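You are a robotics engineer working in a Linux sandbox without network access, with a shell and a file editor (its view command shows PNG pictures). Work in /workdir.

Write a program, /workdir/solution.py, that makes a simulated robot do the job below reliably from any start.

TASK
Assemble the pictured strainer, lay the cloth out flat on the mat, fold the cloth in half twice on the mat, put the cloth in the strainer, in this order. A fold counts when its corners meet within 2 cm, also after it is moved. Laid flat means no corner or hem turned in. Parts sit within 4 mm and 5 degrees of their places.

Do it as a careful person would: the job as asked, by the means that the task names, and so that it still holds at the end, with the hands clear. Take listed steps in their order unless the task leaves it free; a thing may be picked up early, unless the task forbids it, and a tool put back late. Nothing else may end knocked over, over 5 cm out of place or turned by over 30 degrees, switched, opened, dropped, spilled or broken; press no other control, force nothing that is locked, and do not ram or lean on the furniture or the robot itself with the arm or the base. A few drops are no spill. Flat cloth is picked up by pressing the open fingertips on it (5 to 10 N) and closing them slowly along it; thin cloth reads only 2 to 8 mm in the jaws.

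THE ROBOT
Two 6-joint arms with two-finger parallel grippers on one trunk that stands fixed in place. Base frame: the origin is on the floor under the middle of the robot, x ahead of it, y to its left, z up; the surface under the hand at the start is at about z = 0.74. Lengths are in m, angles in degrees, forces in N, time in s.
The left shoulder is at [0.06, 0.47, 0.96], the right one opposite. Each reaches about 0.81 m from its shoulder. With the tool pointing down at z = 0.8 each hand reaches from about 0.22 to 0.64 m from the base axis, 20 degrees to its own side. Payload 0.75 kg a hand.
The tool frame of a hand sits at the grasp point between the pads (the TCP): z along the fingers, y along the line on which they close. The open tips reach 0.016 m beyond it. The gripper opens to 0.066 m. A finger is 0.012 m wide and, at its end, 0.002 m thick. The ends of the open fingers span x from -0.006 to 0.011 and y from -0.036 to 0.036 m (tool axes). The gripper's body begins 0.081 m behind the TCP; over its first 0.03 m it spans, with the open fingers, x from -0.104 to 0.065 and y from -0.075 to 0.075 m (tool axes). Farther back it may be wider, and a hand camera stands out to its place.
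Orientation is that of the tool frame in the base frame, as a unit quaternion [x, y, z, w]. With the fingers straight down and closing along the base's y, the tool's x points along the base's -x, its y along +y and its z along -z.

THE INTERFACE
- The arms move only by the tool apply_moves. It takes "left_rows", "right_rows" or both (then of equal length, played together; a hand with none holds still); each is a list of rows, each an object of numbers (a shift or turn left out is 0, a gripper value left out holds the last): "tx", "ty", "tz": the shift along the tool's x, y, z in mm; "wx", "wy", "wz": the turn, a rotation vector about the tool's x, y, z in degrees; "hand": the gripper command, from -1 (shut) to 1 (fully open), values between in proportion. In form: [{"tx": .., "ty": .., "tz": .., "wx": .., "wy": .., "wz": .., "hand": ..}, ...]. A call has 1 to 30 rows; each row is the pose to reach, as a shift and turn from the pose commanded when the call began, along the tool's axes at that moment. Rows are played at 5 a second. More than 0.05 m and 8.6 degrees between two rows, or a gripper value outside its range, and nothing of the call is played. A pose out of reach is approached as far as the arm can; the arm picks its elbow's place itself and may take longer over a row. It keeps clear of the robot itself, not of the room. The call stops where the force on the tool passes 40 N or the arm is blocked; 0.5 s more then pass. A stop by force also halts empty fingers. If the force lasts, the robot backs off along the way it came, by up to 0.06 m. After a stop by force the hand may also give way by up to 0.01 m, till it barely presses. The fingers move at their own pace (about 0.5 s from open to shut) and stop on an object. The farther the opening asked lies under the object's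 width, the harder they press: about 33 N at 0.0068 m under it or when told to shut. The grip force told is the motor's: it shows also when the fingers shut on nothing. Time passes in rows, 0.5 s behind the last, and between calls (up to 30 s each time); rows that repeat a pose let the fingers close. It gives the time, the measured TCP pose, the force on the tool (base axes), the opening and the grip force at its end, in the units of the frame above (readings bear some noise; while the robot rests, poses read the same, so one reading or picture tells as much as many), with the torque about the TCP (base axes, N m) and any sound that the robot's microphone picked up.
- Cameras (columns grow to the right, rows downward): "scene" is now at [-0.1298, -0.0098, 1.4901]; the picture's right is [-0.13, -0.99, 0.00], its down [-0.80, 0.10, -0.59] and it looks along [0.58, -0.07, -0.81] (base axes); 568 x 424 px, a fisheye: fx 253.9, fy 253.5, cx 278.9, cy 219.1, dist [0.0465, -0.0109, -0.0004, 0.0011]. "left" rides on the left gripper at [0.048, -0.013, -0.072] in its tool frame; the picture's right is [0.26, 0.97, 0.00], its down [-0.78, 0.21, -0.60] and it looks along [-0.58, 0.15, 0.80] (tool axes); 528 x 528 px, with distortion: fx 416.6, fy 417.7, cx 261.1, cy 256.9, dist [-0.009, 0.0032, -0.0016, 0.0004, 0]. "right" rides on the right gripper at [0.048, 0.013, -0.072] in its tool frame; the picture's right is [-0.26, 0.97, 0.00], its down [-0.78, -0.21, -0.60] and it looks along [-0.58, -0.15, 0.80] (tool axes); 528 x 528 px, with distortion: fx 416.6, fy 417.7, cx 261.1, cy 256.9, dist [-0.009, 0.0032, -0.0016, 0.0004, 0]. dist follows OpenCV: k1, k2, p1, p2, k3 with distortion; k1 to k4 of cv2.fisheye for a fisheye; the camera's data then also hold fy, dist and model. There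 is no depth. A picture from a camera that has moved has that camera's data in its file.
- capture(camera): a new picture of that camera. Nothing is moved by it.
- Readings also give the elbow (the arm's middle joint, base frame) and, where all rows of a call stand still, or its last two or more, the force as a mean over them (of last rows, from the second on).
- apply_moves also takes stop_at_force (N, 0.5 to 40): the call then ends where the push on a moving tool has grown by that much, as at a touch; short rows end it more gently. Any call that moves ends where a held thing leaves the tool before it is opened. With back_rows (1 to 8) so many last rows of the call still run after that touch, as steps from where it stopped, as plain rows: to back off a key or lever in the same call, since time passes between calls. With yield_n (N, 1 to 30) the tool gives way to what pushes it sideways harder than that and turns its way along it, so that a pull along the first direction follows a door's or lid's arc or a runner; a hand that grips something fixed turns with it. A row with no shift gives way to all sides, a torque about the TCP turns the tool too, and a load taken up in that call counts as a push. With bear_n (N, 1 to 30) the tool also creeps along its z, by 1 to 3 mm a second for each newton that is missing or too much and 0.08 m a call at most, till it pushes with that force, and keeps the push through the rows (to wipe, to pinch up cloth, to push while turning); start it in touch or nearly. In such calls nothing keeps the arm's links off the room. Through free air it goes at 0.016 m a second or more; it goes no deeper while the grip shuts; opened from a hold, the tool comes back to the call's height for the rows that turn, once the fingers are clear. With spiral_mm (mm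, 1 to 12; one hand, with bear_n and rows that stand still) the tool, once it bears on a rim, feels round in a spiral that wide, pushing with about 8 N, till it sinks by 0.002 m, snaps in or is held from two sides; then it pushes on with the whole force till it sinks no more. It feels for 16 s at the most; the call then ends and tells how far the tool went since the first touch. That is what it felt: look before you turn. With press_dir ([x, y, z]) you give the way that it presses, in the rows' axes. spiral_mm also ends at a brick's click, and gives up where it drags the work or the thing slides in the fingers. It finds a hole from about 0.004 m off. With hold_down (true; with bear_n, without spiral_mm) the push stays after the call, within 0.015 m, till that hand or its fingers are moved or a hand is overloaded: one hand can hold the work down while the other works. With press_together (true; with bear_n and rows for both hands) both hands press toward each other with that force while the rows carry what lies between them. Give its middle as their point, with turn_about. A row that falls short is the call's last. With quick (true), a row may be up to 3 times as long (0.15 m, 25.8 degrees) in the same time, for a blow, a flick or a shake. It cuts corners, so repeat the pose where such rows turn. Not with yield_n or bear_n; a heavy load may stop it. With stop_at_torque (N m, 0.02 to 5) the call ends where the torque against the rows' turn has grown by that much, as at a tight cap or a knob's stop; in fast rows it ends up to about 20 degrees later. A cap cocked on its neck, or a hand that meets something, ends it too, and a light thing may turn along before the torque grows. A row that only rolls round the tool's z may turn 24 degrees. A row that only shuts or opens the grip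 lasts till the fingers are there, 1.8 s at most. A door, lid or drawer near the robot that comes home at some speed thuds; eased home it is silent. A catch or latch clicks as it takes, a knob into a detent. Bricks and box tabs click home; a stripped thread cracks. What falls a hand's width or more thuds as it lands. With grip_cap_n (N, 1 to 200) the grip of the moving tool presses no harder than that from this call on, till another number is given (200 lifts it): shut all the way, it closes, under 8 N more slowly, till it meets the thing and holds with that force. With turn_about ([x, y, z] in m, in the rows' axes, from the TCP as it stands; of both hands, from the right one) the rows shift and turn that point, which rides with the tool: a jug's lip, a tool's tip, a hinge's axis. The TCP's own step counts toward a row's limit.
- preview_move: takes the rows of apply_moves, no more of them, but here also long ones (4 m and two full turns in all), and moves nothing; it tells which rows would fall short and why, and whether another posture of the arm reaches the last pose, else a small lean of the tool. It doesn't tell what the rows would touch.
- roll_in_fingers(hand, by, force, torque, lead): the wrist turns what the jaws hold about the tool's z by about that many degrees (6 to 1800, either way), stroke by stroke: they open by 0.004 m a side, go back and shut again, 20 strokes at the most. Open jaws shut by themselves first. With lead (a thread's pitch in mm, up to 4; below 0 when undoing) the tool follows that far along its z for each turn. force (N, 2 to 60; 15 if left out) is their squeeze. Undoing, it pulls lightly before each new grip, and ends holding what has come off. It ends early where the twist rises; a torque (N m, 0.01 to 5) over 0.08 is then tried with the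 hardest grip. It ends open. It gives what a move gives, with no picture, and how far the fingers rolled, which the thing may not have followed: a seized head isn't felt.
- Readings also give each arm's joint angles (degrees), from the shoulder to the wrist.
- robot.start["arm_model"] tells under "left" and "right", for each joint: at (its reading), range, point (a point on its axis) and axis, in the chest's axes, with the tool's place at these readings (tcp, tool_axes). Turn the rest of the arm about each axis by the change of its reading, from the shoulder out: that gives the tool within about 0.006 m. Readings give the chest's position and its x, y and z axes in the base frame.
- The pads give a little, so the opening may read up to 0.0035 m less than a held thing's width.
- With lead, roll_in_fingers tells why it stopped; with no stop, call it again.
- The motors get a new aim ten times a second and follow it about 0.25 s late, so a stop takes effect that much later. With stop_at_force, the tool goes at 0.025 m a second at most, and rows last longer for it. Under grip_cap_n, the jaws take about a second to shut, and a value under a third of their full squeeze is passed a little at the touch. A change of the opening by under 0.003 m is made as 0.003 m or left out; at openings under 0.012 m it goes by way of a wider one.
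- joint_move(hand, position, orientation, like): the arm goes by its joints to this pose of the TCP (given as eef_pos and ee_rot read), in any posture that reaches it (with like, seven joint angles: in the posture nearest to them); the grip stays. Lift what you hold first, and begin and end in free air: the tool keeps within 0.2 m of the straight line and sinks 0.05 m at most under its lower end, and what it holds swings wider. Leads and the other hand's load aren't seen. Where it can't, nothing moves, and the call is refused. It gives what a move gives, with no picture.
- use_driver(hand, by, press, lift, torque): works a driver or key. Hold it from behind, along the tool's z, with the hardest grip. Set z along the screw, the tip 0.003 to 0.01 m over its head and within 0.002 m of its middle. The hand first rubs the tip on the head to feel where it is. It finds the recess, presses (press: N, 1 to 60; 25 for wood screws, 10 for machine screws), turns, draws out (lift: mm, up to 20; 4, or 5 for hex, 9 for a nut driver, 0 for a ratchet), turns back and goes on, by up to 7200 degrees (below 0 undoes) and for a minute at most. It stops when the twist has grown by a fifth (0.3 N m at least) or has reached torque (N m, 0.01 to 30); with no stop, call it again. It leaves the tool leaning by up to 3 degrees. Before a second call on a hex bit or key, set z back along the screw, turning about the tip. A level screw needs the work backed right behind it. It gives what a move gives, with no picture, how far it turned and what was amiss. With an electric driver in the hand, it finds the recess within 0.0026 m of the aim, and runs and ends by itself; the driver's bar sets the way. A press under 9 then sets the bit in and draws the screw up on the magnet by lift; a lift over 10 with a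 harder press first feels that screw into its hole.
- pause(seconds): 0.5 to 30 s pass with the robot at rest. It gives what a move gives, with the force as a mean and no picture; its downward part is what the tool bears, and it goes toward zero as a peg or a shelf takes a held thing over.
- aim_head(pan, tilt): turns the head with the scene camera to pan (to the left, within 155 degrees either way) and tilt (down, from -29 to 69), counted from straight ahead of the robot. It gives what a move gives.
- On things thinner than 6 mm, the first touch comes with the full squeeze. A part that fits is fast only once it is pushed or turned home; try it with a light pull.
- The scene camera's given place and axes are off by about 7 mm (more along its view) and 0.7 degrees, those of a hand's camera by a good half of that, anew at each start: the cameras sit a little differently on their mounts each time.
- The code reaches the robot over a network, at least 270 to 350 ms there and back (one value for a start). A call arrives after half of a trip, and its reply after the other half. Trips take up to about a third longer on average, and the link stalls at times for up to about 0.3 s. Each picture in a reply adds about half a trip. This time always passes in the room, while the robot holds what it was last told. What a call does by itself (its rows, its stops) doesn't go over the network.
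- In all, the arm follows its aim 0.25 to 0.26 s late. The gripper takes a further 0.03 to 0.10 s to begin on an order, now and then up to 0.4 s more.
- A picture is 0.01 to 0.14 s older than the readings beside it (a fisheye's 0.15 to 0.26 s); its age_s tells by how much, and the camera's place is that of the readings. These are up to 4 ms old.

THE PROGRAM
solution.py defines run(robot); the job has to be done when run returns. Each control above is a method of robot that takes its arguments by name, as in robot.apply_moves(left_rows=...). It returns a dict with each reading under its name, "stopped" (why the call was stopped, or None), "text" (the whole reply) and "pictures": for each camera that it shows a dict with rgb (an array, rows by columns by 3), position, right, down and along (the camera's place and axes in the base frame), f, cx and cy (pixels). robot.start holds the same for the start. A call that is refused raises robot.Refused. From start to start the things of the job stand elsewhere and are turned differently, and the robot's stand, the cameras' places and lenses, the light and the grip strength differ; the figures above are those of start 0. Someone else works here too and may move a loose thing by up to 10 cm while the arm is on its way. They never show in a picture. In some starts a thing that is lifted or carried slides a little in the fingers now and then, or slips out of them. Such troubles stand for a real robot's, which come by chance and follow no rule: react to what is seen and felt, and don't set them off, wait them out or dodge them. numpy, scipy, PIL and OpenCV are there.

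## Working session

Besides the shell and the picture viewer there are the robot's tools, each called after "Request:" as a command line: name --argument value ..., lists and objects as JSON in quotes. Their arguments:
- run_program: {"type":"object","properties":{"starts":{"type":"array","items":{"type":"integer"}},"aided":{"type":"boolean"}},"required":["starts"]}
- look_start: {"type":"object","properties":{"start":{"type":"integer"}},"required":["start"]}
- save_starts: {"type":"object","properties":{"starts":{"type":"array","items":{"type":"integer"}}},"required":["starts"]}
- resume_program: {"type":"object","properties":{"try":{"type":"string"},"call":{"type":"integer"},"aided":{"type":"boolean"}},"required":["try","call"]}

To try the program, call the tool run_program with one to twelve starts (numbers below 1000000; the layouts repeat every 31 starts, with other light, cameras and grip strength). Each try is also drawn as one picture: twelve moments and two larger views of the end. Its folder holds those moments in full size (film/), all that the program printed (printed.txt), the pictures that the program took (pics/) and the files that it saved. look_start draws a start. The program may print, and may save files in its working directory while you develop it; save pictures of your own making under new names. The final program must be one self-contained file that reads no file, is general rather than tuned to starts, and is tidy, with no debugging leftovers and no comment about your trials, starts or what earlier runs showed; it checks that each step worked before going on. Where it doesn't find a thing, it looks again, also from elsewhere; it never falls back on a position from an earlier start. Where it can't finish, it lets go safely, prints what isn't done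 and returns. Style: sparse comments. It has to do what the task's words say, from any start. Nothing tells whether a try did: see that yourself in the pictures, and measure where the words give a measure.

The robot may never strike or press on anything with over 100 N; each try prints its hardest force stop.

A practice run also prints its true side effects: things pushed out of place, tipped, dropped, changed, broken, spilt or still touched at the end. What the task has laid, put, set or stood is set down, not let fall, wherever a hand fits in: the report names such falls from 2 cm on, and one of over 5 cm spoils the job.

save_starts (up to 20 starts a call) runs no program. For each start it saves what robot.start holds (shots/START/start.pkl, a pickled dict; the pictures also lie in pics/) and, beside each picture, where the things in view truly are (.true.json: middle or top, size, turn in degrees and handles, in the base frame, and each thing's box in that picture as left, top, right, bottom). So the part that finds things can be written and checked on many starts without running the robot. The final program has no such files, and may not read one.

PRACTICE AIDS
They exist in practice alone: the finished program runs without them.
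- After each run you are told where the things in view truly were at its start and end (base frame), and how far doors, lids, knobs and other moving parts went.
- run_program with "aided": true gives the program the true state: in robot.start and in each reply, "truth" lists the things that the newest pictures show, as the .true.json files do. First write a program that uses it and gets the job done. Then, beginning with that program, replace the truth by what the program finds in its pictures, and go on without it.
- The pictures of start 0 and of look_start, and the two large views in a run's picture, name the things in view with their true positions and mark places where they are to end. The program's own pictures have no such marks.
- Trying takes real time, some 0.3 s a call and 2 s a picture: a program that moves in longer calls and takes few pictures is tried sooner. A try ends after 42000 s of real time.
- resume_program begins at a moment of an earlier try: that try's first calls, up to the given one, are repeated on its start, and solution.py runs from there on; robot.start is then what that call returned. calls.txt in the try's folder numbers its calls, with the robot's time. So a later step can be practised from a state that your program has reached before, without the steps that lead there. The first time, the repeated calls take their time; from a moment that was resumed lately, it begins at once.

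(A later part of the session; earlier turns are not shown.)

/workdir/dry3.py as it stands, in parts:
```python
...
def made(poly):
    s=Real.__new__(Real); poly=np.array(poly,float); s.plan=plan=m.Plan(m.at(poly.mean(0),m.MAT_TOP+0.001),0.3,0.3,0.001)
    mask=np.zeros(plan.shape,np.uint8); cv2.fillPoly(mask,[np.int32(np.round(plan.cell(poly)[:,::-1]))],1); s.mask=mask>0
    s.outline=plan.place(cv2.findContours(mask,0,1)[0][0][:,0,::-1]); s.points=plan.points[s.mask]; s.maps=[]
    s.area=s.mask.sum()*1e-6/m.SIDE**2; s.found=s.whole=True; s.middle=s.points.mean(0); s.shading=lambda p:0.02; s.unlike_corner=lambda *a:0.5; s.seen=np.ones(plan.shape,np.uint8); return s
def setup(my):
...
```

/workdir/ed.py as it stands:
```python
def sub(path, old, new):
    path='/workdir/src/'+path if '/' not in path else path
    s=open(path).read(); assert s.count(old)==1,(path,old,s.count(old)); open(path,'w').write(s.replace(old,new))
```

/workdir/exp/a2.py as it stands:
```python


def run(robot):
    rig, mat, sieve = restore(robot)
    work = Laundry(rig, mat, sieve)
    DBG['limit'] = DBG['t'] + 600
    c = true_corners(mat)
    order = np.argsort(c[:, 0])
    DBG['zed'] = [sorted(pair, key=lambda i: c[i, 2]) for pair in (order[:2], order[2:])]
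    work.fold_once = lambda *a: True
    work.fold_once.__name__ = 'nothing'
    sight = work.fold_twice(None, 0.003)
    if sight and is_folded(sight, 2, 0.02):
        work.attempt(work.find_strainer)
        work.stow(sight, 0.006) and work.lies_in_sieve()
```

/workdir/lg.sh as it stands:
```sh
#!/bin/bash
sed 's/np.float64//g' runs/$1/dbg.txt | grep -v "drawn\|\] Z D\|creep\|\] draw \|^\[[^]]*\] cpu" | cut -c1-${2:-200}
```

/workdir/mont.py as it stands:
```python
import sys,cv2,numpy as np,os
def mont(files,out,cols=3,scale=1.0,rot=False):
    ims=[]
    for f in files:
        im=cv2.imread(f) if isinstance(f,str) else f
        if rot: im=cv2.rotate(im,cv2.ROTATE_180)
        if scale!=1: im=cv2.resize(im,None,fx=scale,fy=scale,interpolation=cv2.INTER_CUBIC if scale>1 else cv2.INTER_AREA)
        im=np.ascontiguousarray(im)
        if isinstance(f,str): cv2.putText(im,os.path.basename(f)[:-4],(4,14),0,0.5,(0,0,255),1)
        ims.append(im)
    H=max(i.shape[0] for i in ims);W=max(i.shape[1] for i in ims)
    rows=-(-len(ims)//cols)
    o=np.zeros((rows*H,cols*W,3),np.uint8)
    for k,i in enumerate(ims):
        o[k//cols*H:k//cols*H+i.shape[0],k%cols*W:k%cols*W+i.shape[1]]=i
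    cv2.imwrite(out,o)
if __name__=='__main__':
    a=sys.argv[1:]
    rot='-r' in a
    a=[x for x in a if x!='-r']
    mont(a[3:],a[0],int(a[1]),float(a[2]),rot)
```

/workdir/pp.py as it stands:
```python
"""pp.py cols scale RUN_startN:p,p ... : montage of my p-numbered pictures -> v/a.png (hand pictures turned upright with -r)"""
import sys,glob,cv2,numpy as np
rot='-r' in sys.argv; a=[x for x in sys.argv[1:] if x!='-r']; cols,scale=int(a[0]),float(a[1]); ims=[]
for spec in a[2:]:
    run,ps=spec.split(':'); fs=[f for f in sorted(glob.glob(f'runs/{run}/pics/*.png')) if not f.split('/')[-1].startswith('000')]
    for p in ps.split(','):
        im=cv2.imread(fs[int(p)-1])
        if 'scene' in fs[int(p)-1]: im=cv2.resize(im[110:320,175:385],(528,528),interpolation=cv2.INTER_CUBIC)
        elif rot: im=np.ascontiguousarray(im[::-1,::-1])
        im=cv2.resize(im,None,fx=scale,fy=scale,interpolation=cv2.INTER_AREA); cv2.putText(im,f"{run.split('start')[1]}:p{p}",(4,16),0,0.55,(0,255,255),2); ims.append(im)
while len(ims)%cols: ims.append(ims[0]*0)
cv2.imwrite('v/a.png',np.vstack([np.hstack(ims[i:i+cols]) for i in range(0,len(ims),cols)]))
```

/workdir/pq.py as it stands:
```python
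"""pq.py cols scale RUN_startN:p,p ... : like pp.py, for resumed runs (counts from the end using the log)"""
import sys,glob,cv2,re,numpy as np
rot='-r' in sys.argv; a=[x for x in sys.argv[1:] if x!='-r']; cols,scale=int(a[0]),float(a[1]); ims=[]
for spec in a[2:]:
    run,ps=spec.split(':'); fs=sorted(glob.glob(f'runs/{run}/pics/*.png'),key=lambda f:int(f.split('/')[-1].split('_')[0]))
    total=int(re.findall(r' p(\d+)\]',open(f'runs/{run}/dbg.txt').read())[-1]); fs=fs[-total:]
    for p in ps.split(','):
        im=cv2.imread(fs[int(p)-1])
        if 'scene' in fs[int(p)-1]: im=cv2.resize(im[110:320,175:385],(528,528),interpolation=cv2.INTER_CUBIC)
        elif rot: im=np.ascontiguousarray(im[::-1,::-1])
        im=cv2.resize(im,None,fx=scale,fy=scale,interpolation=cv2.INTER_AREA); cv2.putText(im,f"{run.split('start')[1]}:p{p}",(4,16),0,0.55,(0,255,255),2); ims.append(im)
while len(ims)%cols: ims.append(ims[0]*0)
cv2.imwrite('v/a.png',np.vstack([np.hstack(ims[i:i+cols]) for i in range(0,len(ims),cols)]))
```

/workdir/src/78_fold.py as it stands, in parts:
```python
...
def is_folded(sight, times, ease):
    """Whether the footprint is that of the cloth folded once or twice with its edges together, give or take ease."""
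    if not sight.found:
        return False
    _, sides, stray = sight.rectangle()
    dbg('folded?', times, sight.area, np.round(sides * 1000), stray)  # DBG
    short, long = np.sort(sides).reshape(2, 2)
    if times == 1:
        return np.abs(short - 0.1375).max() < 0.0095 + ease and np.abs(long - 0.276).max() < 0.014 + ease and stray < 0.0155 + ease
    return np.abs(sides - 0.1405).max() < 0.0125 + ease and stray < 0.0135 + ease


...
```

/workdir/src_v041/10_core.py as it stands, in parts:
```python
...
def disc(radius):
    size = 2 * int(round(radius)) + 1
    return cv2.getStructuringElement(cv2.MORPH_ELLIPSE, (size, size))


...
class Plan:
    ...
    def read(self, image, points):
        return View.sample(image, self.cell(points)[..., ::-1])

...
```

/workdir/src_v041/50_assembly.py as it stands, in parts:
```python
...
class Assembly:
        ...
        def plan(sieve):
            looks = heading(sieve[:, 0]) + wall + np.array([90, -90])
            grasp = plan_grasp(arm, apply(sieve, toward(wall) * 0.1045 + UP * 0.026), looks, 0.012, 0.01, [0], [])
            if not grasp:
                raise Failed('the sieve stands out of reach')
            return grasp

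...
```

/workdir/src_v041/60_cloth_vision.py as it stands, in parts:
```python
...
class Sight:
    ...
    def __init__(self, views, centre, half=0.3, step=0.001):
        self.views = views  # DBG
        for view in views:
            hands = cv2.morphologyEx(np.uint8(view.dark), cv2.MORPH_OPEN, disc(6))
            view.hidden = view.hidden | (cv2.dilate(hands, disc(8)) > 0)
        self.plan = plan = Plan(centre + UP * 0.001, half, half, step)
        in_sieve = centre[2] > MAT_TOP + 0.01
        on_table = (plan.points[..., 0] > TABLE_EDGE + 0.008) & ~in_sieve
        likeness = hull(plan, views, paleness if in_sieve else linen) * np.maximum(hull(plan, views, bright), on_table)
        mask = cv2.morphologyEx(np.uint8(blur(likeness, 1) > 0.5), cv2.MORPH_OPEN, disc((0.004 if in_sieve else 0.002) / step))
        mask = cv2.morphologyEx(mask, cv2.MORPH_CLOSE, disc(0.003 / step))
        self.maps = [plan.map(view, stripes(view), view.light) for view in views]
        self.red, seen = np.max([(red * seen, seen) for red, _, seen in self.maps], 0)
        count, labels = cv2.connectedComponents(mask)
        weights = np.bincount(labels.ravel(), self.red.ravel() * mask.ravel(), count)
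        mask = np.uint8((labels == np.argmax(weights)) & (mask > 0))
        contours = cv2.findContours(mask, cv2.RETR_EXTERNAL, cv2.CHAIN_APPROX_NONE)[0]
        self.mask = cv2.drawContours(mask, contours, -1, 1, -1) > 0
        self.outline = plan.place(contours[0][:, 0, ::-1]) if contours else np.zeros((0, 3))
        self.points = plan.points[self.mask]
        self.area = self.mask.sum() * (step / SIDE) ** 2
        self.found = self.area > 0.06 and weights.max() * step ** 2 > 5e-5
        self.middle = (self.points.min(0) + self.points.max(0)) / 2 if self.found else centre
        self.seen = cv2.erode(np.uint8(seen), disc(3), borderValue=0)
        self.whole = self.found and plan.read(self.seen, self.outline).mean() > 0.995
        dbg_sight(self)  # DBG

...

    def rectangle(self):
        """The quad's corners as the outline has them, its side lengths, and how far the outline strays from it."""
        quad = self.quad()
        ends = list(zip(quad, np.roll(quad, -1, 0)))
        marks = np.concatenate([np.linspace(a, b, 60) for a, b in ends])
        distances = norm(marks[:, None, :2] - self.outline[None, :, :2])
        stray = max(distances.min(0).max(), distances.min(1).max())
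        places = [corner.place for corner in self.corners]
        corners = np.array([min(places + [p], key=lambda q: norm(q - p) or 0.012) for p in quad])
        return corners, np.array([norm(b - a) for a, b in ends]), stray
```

```bash
cd /workdir && python3 pq.py 4 0.7 042_start15:3,4,5,6; cat sv.py | head -40; cat an54.py | head -40
```

```text
"""Offline access to the Sights of a run: sights(run) -> list of (pic index, views, centre, true corners)"""
import replay,pickle,numpy as np,cv2,sys,os
from pv import pics
m=replay.module()
def load(run):
    start,calls,notes=pickle.load(open(f'/workdir/runs/{run}/log.pkl','rb'))
    P=pics(run); metas=[(c,p) for call in calls if not isinstance(call[2],str) for c,p in call[2]['pictures'].items()]
    N={k['index']:k for t,n,k in notes if t=='view'}
    def raw(i):
        p=dict(metas[i-1][1]); p['rgb']=cv2.imread(P[i-1])[...,::-1].copy(); return p
    cache=f'/workdir/runs/{run}/cal.pkl'
    for t,n,k in notes:
        if t=='cal': pickle.dump((k['mat'],k['cams'],k['true_mat']),open(cache,'wb'))
    if not os.path.exists(cache):
        dbg=m.dbg; m.dbg=lambda *a:None; m.DBG['pics']=0
        rec=m.Recorder(replay.Fake('/workdir/runs/'+run)); rig=m.Rig(rec); mat=m.calibrate(rig); m.dbg=dbg
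        pickle.dump((mat,{a.name:(a.balance,a.fingers) for a in rig.arms}|{'scene':(rig.scene_balance,None)},np.array(m.truth('mat')[0]['top']) if m.truth('mat') else None),open(cache,'wb'))
    mat,cams,true_mat=pickle.load(open(cache,'rb'))
    def get(i):
        v=m.View(raw(i),*cams[metas[i-1][0]]); v.T=N[i]['T']; v.index=i; v.name=metas[i-1][0]; return v
    out=[]
    for t,n,k in notes:
        if t=='sight':
            c=m.apply(mat,np.array(k['cloth'][0]['own_corners'])-true_mat) if k['cloth'] else None
            out.append((k['views'][-1] if k['views'] else 0,k['views'],k['centre'],c))
    return mat,get,out
def mosaic(views,plan):
    best=np.zeros(plan.shape); im=np.zeros(plan.shape+(3,),np.float32)
    for v in views:
        rgb,dark,seen=plan.map(v,v.rgb,v.dark); q=seen*(dark<0.5)*(v.eye[2]-plan.z)/m.norm(plan.points-v.eye)**2
        if not best.any(): q=q*10
        im[q>best]=rgb[q>best]; best=np.maximum(best,q)
    return np.ascontiguousarray(np.uint8(np.clip(im,0,255))[...,::-1])
def draw(views,centre,c,label,half=0.22,extra=None):
    plan=m.Plan(m.at(centre,m.MAT_TOP),half,half,0.001); im=mosaic(views,plan)
    pt=lambda p:tuple(int(x) for x in np.round(plan.cell(p))[::-1])
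    if extra: extra(im,pt)
    im=np.ascontiguousarray(im[::-1,::-1]); pt2=lambda p:tuple(plan.shape[0]-1-x for x in pt(p))
    if c is not None:
        for k,p in enumerate(c): cv2.circle(im,pt2(p),3,(255,0,0),-1); cv2.putText(im,str(k),tuple(np.add(pt2(p),4)),0,0.5,(255,0,0),2)
import sv,sys,cv2,numpy as np
from mont import mont
m=sv.m; ims=[]
for spec in sys.argv[1:]:
    run,idx=spec.split(':'); mat,get,S=sv.load(run)
    for p in map(int,idx.split(',')):
        i,vs,centre,c=[s for s in S if s[0]<=p][-1]
        views=[get(j) for j in vs]; s=m.Sight(views,centre); plan=s.plan
        im=sv.mosaic(views,plan); cc=np.round(plan.cell(s.outline)).astype(int); im[cc[:,0],cc[:,1]]=(255,0,0)
        g=lambda a:cv2.cvtColor(np.uint8(np.clip(a,0,1)*255),cv2.COLOR_GRAY2BGR)
        for x in (im,g(m.hull(plan,views,m.linen)),g(m.hull(plan,views,m.bright))): ims.append(np.ascontiguousarray(x[150:450,150:450][::-1,::-1]))
        print(p,s.area,s.whole,(s.rectangle()[1]*1000).round(),s.rectangle()[2])
mont(ims,'/workdir/v/a.png',3,1.0)
```

View /workdir/v/a.png

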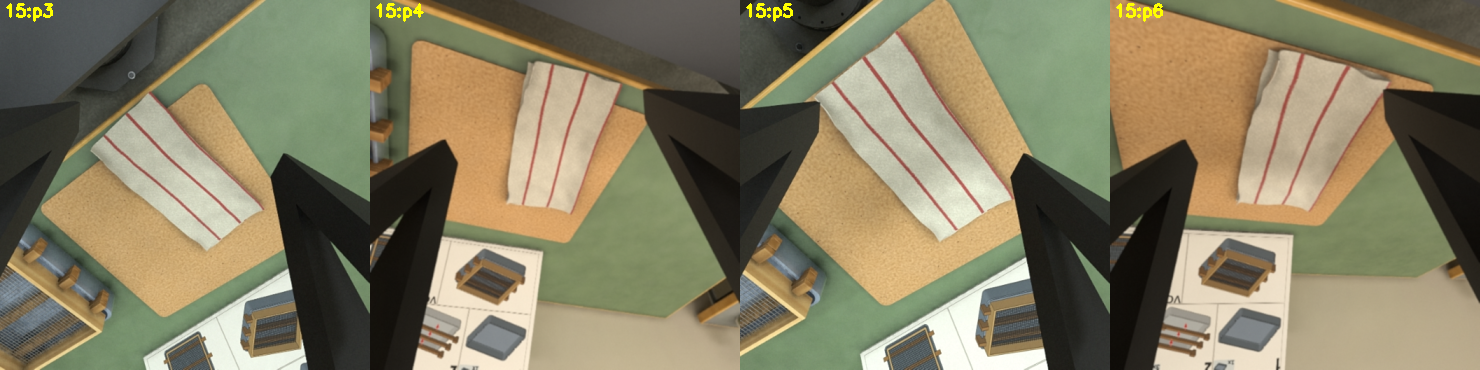

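```bash
cd /workdir && python3 an54.py 042_start15:6; grep -n "def hull" -A16 src/*.py; grep -n "class View" -A62 src/10_core.py
```

```text
6 0.5192592592592592 True [131. 282. 136. 275.] 0.01905679242953141
src/15_shapes.py:117:def hull(plan, views, feature, alike=()):
src/15_shapes.py-118-    """The least of a feature over the views that see each cell with none of the like things in their line of sight."""
src/15_shapes.py-119-    least = np.full(plan.shape, np.inf)
src/15_shapes.py-120-    for view in views:
src/15_shapes.py-121-        value, seen = plan.map(view, feature(view))
src/15_shapes.py-122-        for shape, T in alike:
src/15_shapes.py-123-            check = seen & (value > 0.1)
src/15_shapes.py-124-            seen[check] = np.isinf(shape.depth(T, view.eye, plan.points[check]))
src/15_shapes.py-125-        least[seen] = np.minimum(least, value)[seen]
src/15_shapes.py-126-    return np.where(np.isfinite(least), least, 0)
src/15_shapes.py-127-
src/15_shapes.py-128-
src/15_shapes.py-129-def misfit(view, T, edges):
src/15_shapes.py-130-    points, pixels, normals = edges[:3]
src/15_shapes.py-131-    return ((view.project(apply(T, points)) - pixels) * normals).sum(1)
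src/15_shapes.py-132-
src/15_shapes.py-133-
125:class View:
126-    """One picture with its lens, its pose T and colour features."""
127-
128-    def __init__(self, picture, balance, hidden=None):
129-        self.raw = np.asarray(picture['rgb'])[..., :3]
130-        axes = np.array([picture['right'], picture['down'], picture['along']]).T
131-        self.given = self.T = pose(picture['position'], orthonormal(axes))
132-        self.f = np.array([picture['f'], picture.get('fy', picture['f'])])
133-        self.c = np.array([picture['cx'], picture['cy']])
134-        self.dist = np.array(picture['dist'], float)
135-        self.fisheye = picture['model'] == 'fisheye'
136-        self.hidden = np.zeros(self.raw.shape[:2], bool) if hidden is None else hidden
137-        self.develop(balance)
138-
139-    def develop(self, balance):
140-        self.rgb = self.raw.astype(np.float32) * np.float32(balance)
141-        logs = np.log(blur(self.rgb, 0.5 if self.fisheye else 0.8) + 4)
142-        self.red = logs[..., 0] - logs[..., 1]
143-        self.blue = logs[..., 2] - logs[..., 1]
144-        self.light = logs[..., 1]
145-        self.dark = self.raw.max(2) < 55
146-
147-    @property
148-    def eye(self):
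149-        return self.T[:3, 3]
150-
151-    def project(self, points):
152-        X = (np.asarray(points, float) - self.eye) @ self.T[:3, :3]
153-        d = self.dist
154-        if self.fisheye:
155-            r = np.hypot(X[..., 0], X[..., 1]) + 1e-12
156-            t = np.arctan2(r, X[..., 2])
157-            gain = t * np.polyval([d[3], d[2], d[1], d[0], 1], t * t) / r
158-            return X[..., :2] * gain[..., None] * self.f + self.c
159-        z = np.maximum(X[..., 2], 1e-3)
160-        x, y = X[..., 0] / z, X[..., 1] / z
161-        r2 = np.minimum(x * x + y * y, 2)
162-        k = np.polyval([d[4], d[1], d[0], 1], r2)
163-        u = x * k + 2 * d[2] * x * y + d[3] * (r2 + 2 * x * x)
164-        v = y * k + 2 * d[3] * x * y + d[2] * (r2 + 2 * y * y)
165-        return np.stack([u, v], -1) * self.f + self.c
166-
167-    def own_rays(self, pixels):
168-        K = np.array([[self.f[0], 0, self.c[0]], [0, self.f[1], self.c[1]], [0, 0, 1]])
169-        undistort = cv2.fisheye.undistortPoints if self.fisheye else cv2.undistortPoints
170-        flat = undistort(np.asarray(pixels, float).reshape(-1, 1, 2), K, self.dist).reshape(-1, 2)
171-        return np.c_[flat, np.ones(len(flat))]
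172-
173-    def land(self, own_rays, z):
174-        rays = own_rays @ self.T[:3, :3].T
175-        return self.eye + rays * ((z - self.eye[2]) / rays[:, 2])[:, None]
176-
177-    @staticmethod
178-    def sample(image, pixels, outside=0.0):
179-        return map_coordinates(np.asarray(image, np.float32), [pixels[..., 1], pixels[..., 0]], order=1, cval=outside)
180-
181-
182-class Plan:
183-    """A level grid onto which pictures are mapped; rows run along x, columns along y."""
184-
185-    def __init__(self, centre, half_x, half_y, step):
186-        self.step = step
187-        self.origin = np.array([centre[0] - half_x, centre[1] - half_y])
```

View /workdir/v/a.png

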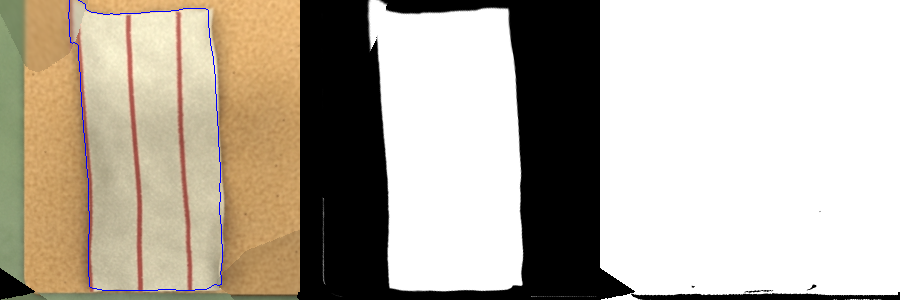

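```bash
cd /workdir && grep -n "rectangle()" src/*.py | cut -c1-160 && python3 - <<'EOF'
from ed import sub
sub('60_cloth_vision.py','''        self.whole = self.found''','''        self.seen_by_all = cv2.erode(np.uint8(np.min([seen for _, _, seen in self.maps] or [seen], 0)), disc(3))
        self.whole = self.found''')
sub('60_cloth_vision.py','''    def rectangle(self):
        """The quad's corners as the outline has them, its side lengths, and how far the outline strays from it."""''','''    def rectangle(self, trust=1.0):
        """The quad's corners as the outline has them, its sides, and how far the outline strays from it (times trust where a view is blocked)."""''')
sub('60_cloth_vision.py','''        stray = max(distances.min(0).max(), distances.min(1).max())
''','''        weights = np.maximum(self.plan.read(self.seen_by_all, np.r_[self.outline, marks]), trust)
        stray = (np.r_[distances.min(0), distances.min(1)] * weights).max()
''')
sub('78_fold.py','_, sides, stray = sight.rectangle()','_, sides, stray = sight.rectangle(0.5)')
sub('78_fold.py','np.abs(long - 0.276).max() < 0.014 + ease','np.abs(long - 0.277).max() < 0.016 + ease')
s=open('dry3.py').read().replace("s.seen=np.ones","s.seen=s.seen_by_all=np.ones"); open('dry3.py','w').write(s)
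EOF
python3 build.py exp/a2.py 037_start4:384 037_start7:393 037_start15:341 037_start0:423 037_start13:530
```

```text
src/75_spread.py:49:    _, sides, strays = sight.rectangle()
src/75_spread.py:223:        near, far = sight.rectangle()[0][[diagonal, diagonal + 2]]
src/78_fold.py:37:    _, sides, stray = sight.rectangle()
src/78_fold.py:163:        rig, quad = self.rig, sight.rectangle()[0]
```

Request:
resume_program --try "037_start15" --call 341 --aided true

```text
start 15: the program ran to its end; ended at 1052 s after 225 calls; force stops 0; side effects: none; picture: runs/043_start15/film.png
truly, at the start (base frame, m): bearer rail middle [0.557, -0.347, 0.757], turned -93.0 degrees; bearer rail middle [0.614, -0.312, 0.757], turned -91.0 degrees; bearer rail middle [0.648, -0.32, 0.757], turned -90.0 degrees; strainer middle [0.375, 0.356, 0.758], turned -86.0 degrees; cloth middle [0.566, 0.329, 0.757], its own corners [[0.644, 0.415, 0.741], [0.633, 0.318, 0.746], [0.521, 0.264, 0.741], [0.547, 0.348, 0.784]], 30% lying open; mat top [0.453, 0.0, 0.744], turned 90.0 degrees; strain sieve top [0.375, 0.356, 0.751], turned -86.0 degrees; stoneware dish middle [0.398, -0.325, 0.765], turned -90.0 degrees
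truly, at the end (base frame, m): bearer rail middle [0.322, -0.325, 0.791], turned -90.0 degrees; bearer rail middle [0.398, -0.324, 0.791], turned -90.0 degrees; bearer rail middle [0.473, -0.324, 0.791], turned -90.0 degrees; strainer middle [0.398, -0.324, 0.809], turned -90.0 degrees; cloth middle [0.394, -0.307, 0.818], its own corners [[0.388, -0.224, 0.817], [0.47, -0.377, 0.806], [0.455, -0.391, 0.804], [0.433, -0.379, 0.817]], 24% lying open; mat top [0.453, 0.0, 0.744], turned 90.0 degrees; strain sieve top [0.398, -0.324, 0.802], turned -90.0 degrees
```

```bash
cd /workdir && ./lg.sh 043_start15 260 | tail -n +9
```

```text
[20 691s p4] DONE run True [0.0, 0.0]
[24 695s p6] Z seen held [-3, 9, 21] free [-8, 1, 14] h-f [-270, -6, 4] h [7, -18] z [1, 15, 22, 1] most 275 [65.4, 65.7]
[24 695s p6] folded? 1 0.5181 [132. 278. 135. 276.] 0.0096
[24 695s p6] strip errors [-3.1 -0.6  0. ] 1.5859
[24 695s p6] STEP fold_again
[24 695s p6] clamp right 55 20 [0.3134 0.0026 0.7636]
[24 695s p6] arch 36 [ 0.6  0.6 -0.6] 0.0045
[29 707s p6] pressed [('left', array([ 2.2, -1.1,  3.7,  0.2, -1.3, -0.9]), [-1.9, 1.5, 16.2], array([ 0.6,  0.6, -0.6]), 36)]
[30 710s p6] pinched [('left', 0.0255, array([ 2.5, -0.6,  3.7]))] [56]
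[30 710s p6] Z arched held [7, 27, 24] free [-9, 0, 14] h-f [-258, 2, 15] h [15, -13] z [1, 15, 35, 11] most 266 [25.5, 55.9]
[38 718s p7] Z under held [-4, 21, 15] free [-9, 0, 14] h-f [-252, 9, 22] h [21, -6] z [1, 15, 38, 23] most 262 [25.8, 55.9]
[40 721s p8] Z clamped held [3, 14, -7] free [-9, 0, 14] h-f [-234, 13, 18] h [39, -2] z [1, 15, 23, 30] most 241 [25.8, 0.4]
[40 721s p8] bite right [[-15, 1, -3], [-7, 0, -17]]
[43 725s p9] Z backed out held [10, 19, 26] free [-9, 0, 14] h-f [-252, -3, 11] h [22, -18] z [1, 15, 32, 6] most 261 [25.8, 55.5]
[46 731s p9] Z handed held [2, 14, 19] free [-8, 0, 14] h-f [-257, -9, 6] h [17, -24] z [1, 15, 24, 5] most 262 [33.8, 55.5]
[46 731s p9] DONE run False [33.8, 55.5]
[49 735s p11] Z seen held [2, 14, 19] free [-8, 0, 14] h-f [-257, -9, 6] h [17, -24] z [1, 15, 24, 5] most 262 [65.7, 65.7]
[49 735s p11] folded? 1 0.4964 [129. 265. 136. 275.] 0.009
[49 735s p11] strip errors [-5.9  2.5  0. ] 1.1502
[49 735s p11] STEP turn_strip
[49 735s p11] turn strip [-5.9  2.5  0. ] 1.1502
[60 758s p11] DONE run True [0.0, 0.0]
[64 762s p13] Z seen held [2, 13, 20] free [-8, 0, 14] h-f [-262, -11, 5] h [10, -20] z [1, 15, 23, 3] most 267 [66.1, 65.7]
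[64 762s p13] folded? 1 0.5032 [131. 270. 134. 275.] 0.007
[64 762s p13] strip errors [ 0.2 -1.   0. ] 0.4243
[64 762s p13] STEP fold_again
[64 762s p13] clamp right 55 20 [0.3154 0.0019 0.7636]
[64 762s p13] arch 35 [ 0.5  0.6 -0.6] 0.0048
[70 775s p13] pressed [('left', array([ 3.2, -1. ,  3.3, -0.1, -1.1, -0.8]), [-1.8, 0.7, 15.0], array([ 0.5,  0.6, -0.6]), 35)]
[71 778s p13] pinched [('left', 0.0258, array([ 4.1, -0.1,  3.4]))] [56]
[71 778s p13] Z arched held [7, 9, 25] free [-9, 0, 14] h-f [-252, -23, 6] h [19, -32] z [1, 15, 27, 2] most 261 [25.8, 55.9]
[80 788s p14] Z under held [-4, -4, 26] free [-9, 0, 14] h-f [-237, -17, 8] h [35, -26] z [1, 15, 29, 3] most 245 [25.8, 55.9]
[82 791s p15] Z clamped held [14, 10, 34] free [-9, 0, 14] h-f [-242, -17, 14] h [30, -26] z [1, 15, 39, 5] most 253 [25.8, 1.9]
[82 791s p15] bite right [[-1, 1, -31], [15, -29, -15]]
[85 795s p16] Z handed held [15, 11, 34] free [-8, 0, 14] h-f [-243, -17, 14] h [29, -26] z [1, 15, 39, 5] most 255 [33.8, 1.9]
[88 801s p17] pulled [[-7.3, 95.8], [2.5, -35.9], [280.3, -13.9], [267.0, 125.4]] -0.002
[88 801s p17] pulled open 0.49 top 0.782 [[562, -9, 1], [554, -9, 15], [305, -23, 38], [304, -32, 4]] sides [ 16 250  35 259]
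[88 801s p17] clamp left 55 0 [0.2776 0.0763 0.7546]
[88 801s p17] turnover left 180 -80 50 [0.5549 0.1234 0.76  ]
[88 801s p17] turnover right 180 80 54 [ 0.5518 -0.0003  0.76  ]
[90 806s p17] DONE run False [65.7, 56.2]
[94 811s p19] Z seen held [-4, 6, 14] free [-8, 0, 14] h-f [-265, -33, 0] h [6, -41] z [1, 15, 15, 1] most 273 [65.7, 66.1]
[94 811s p19] folded? 1 0.5117 [133. 279. 131. 277.] 0.0067
[94 811s p19] strip errors [9.1 7.3 0. ] -3.0863
[94 811s p19] STEP turn_strip
[94 811s p19] turn strip [9.1 7.3 0. ] -3.0863
[105 834s p19] DONE run True [0.0, 0.0]
[109 838s p21] Z seen held [-4, 6, 13] free [-9, 1, 14] h-f [-264, -13, 0] h [12, -27] z [1, 15, 14, 1] most 270 [65.4, 65.4]
[109 838s p21] folded? 1 0.5148 [135. 273. 132. 279.] 0.0067
[109 838s p21] strip errors [-1.8  0.9  0. ] 0.9453
[109 838s p21] STEP fold_again
[109 838s p21] clamp right 55 20 [ 0.3163 -0.0008  0.7636]
[109 838s p21] arch 36 [ 0.5  0.6 -0.6] 0.0049
[115 851s p21] pressed [('left', array([ 3.2, -1.9,  3.4, -0.1, -1.1, -0.9]), [-0.3, 0.8, 15.3], array([ 0.5,  0.6, -0.6]), 36)]
[116 854s p21] pinched [('left', 0.0255, array([ 4. , -0.8,  3.3]))] [56]
[116 854s p21] Z arched held [3, 12, 24] free [-11, -1, 15] h-f [-245, -10, 16] h [21, -29] z [1, 16, 36, 12] most 252 [25.5, 55.5]
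[125 864s p22] Z under held [-11, -4, 24] free [-11, -1, 15] h-f [-235, -1, 17] h [31, -20] z [1, 16, 37, 13] most 248 [25.5, 55.5]
[127 867s p23] Z clamped held [5, -7, 8] free [-11, -1, 15] h-f [-221, 4, 23] h [45, -14] z [1, 16, 35, 27] most 230 [25.5, 2.7]
[127 867s p23] bite right [[-12, 0, -26], [-10, -1, -14]]
[130 871s p24] Z handed held [2, -7, 9] free [-12, 0, 14] h-f [-222, 4, 24] h [45, -14] z [1, 15, 36, 27] most 230 [34.6, 2.7]
[133 878s p25] pulled [[-11.6, 100.0], [0.8, -29.6], [274.7, -22.7], [267.8, 117.4]] 0.0026
[133 878s p25] pulled open 0.48 top 0.782 [[558, -17, 2], [547, -18, 15], [310, -22, 34], [308, -12, 25]] sides [ 17 238  14 251]
[133 878s p25] clamp left 55 0 [0.2776 0.0808 0.7546]
[133 878s p25] turnover left 180 -85 50 [0.551 0.115 0.76 ]
[133 878s p25] turnover right 180 75 54 [ 0.547  -0.0083  0.76  ]
[144 895s p25] Z under held [2, -9, 9] free [-12, -1, 14] h-f [-243, 1, 23] h [22, -16] z [2, 16, 36, 27] most 251 [50.2, 2.7]
[146 898s p26] Z clamped held [2, -9, 10] free [-12, -1, 14] h-f [-243, 1, 23] h [22, -16] z [2, 16, 37, 27] most 251 [1.9, 2.7]
[146 898s p26] bite left []
[151 910s p27] Z laid held [-3, -11, 8] free [-11, -4, 13] h-f [-31, 0, 22] h [240, -15] z [2, 15, 34, 26] most 50 [1.5, 3.0]
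[153 912s p28] Z opened held [4, -15, -5] free [-10, -7, 8] h-f [-20, -9, 11] h [252, -26] z [1, 9, 13, 18] most 32 [16.3, 15.6]
[154 914s p28] Z left held [4, -15, -5] free [-10, -7, 8] h-f [-20, -9, 11] h [252, -26] z [1, 9, 13, 18] most 32 [16.3, 15.6]
[155 916s p28] Z released held [4, -15, -5] free [-10, -7, 8] h-f [-20, -9, 11] h [252, -26] z [1, 9, 13, 18] most 32 [16.3, 15.6]
[155 916s p28] DONE run True [16.3, 15.6]
[158 923s p30] Z seen held [4, -15, -5] free [-10, -7, 8] h-f [-20, -9, 11] h [252, -26] z [1, 9, 13, 18] most 32 [65.7, 65.7]
[158 923s p30] folded? 1 0.2637 [135. 133. 146. 139.] 0.0129
[158 923s p30] STEP pat
[165 938s p30] pressed [('right', array([ 1.6,  1.5,  3.7,  0.4, -0.4,  0.1]), [2.0, 0.9, 7.2], array([-0.6, -0.7, -0.4]), 24)]
[166 940s p30] pinched [('right', 0.0, array([ 0.3, -0. ,  4. ]))] [0]
[167 943s p30] DONE run True [65.7, 0.0]
[170 947s p32] Z seen held [-4, -7, -13] free [-10, -7, 5] h-f [-16, -13, 7] h [257, -31] z [1, 6, 4, 17] most 30 [65.7, 66.1]
[170 947s p32] folded? 2 0.265 [133. 133. 147. 140.] 0.0108
[170 947s p32] STEP find_strainer
[172 951s p33] sieve 0.8484441 0.6618 [ 0.4055 -0.3229  0.791 ] 0.1279 [{'name': 'strainer', 'centre': [0.398, -0.324, 0.809], 'size': [0.216, 0.216, 0.036], 'yaw': -90.0, 'tilt': 0, 'foot_top_z': [0.791, 0.827]}]
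[172 951s p33] strainer [ 1.2 -0.4 -0.  -0.   0.   0.2]
[172 951s p33] DONE run True [65.7, 66.1]
[172 951s p33] folded? 2 0.265 [133. 133. 147. 140.] 0.0108
[172 951s p33] packet errors [-99.1  33.1  -1. ] -48.6354
[172 951s p33] STEP slide
[172 951s p33] slide left 8 [0.4891 0.0406 0.745 ] [0.39   0.0737 0.744 ] -48.6354
[183 975s p33] DONE run True [65.7, 66.1]
[187 981s p35] Z seen held [-4, -5, -13] free [-13, 3, 5] h-f [-22, 4, 7] h [85, -13] z [1, 6, 4, 17] most 32 [65.7, 66.1]
[187 981s p35] folded? 2 0.2774 [137. 138. 154. 139.] 0.0157
[187 981s p35] packet errors [ 3.1 -2.5 -1. ] -0.8093
[187 981s p35] STEP lift_into_sieve
[187 981s p35] clamp right 55 0 [0.3854 0.0043 0.7636]
[187 981s p35] leans [50, 45, 40, 40, 40, 40, 40, 40, 40, 40, 40, 29, 34, 40, 40, 40] 135
[187 981s p35] arch 32 [ 0.   0.8 -0.5] 0.0136
[192 992s p35] pressed [('left', array([ 3.6, -0.6,  5.2, -0.3, -0.9, -0.3]), [-1.8, 2.5, 12.5], array([ 0. ,  0.8, -0.5]), 32)]
[193 995s p35] pinched [('left', 0.0262, array([ 2. , -1.4,  5.1]))] [56]
[193 995s p35] Z arched held [8, -28, -10] free [-3, 8, 19] h-f [-21, 18, 12] h [91, -7] z [1, 20, 17, 27] most 51 [26.2, 55.9]
[202 1005s p36] Z under held [9, -28, -11] free [-3, 8, 19] h-f [-22, 18, 12] h [90, -7] z [1, 20, 17, 28] most 53 [26.2, 55.9]
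[204 1008s p37] Z clamped held [3, -18, 10] free [2, 20, 26] h-f [-18, 19, 5] h [93, 1] z [3, 29, 26, 16] most 44 [25.8, 3.0]
[204 1008s p37] bite right [[-9, -30, -15], [-11, 2, -13], [7, 0, -12], [11, 2, 9]]
[207 1013s p38] Z handed held [2, -17, 10] free [-5, 19, 27] h-f [-21, 19, 6] h [92, 1] z [1, 28, 25, 15] most 46 [33.8, 3.0]
[211 1028s p38] Z hung held [8, -13, 15] free [-28, -33, 237] h-f [-35, -18, 108] h [28, -243] z [66, 303, 300, 285] most 241 [65.7, 2.7]
[213 1034s p39] Z laid held [12, -5, 18] free [68, -143, 15] h-f [15, -82, -3] h [161, -377] z [74, 89, 87, 69] most 165 [65.7, 2.7]
[215 1036s p40] Z opened held [19, -13, 9] free [73, -143, 11] h-f [11, -83, 3] h [157, -378] z [73, 84, 86, 77] most 171 [65.7, 16.0]
[216 1038s p40] Z left held [22, -12, -13] free [82, -153, -11] h-f [15, -85, -1] h [166, -385] z [73, 62, 60, 73] most 180 [65.7, 16.0]
[217 1040s p40] Z released held [22, -12, -13] free [82, -153, -11] h-f [15, -85, -1] h [166, -385] z [73, 62, 60, 73] most 180 [65.7, 16.0]
[217 1040s p40] DONE run True [65.7, 16.0]
[225 1051s p44] Z seen held [22, -12, -13] free [82, -153, -11] h-f [15, -85, -1] h [166, -385] z [73, 62, 60, 73] most 180 [65.7, 66.1]
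[225 1051s p44] folded? 2 0.2506 [143. 148. 130. 140.] 0.0252
[225 1051s p44] in sieve 0.0985 0.2506 False
```

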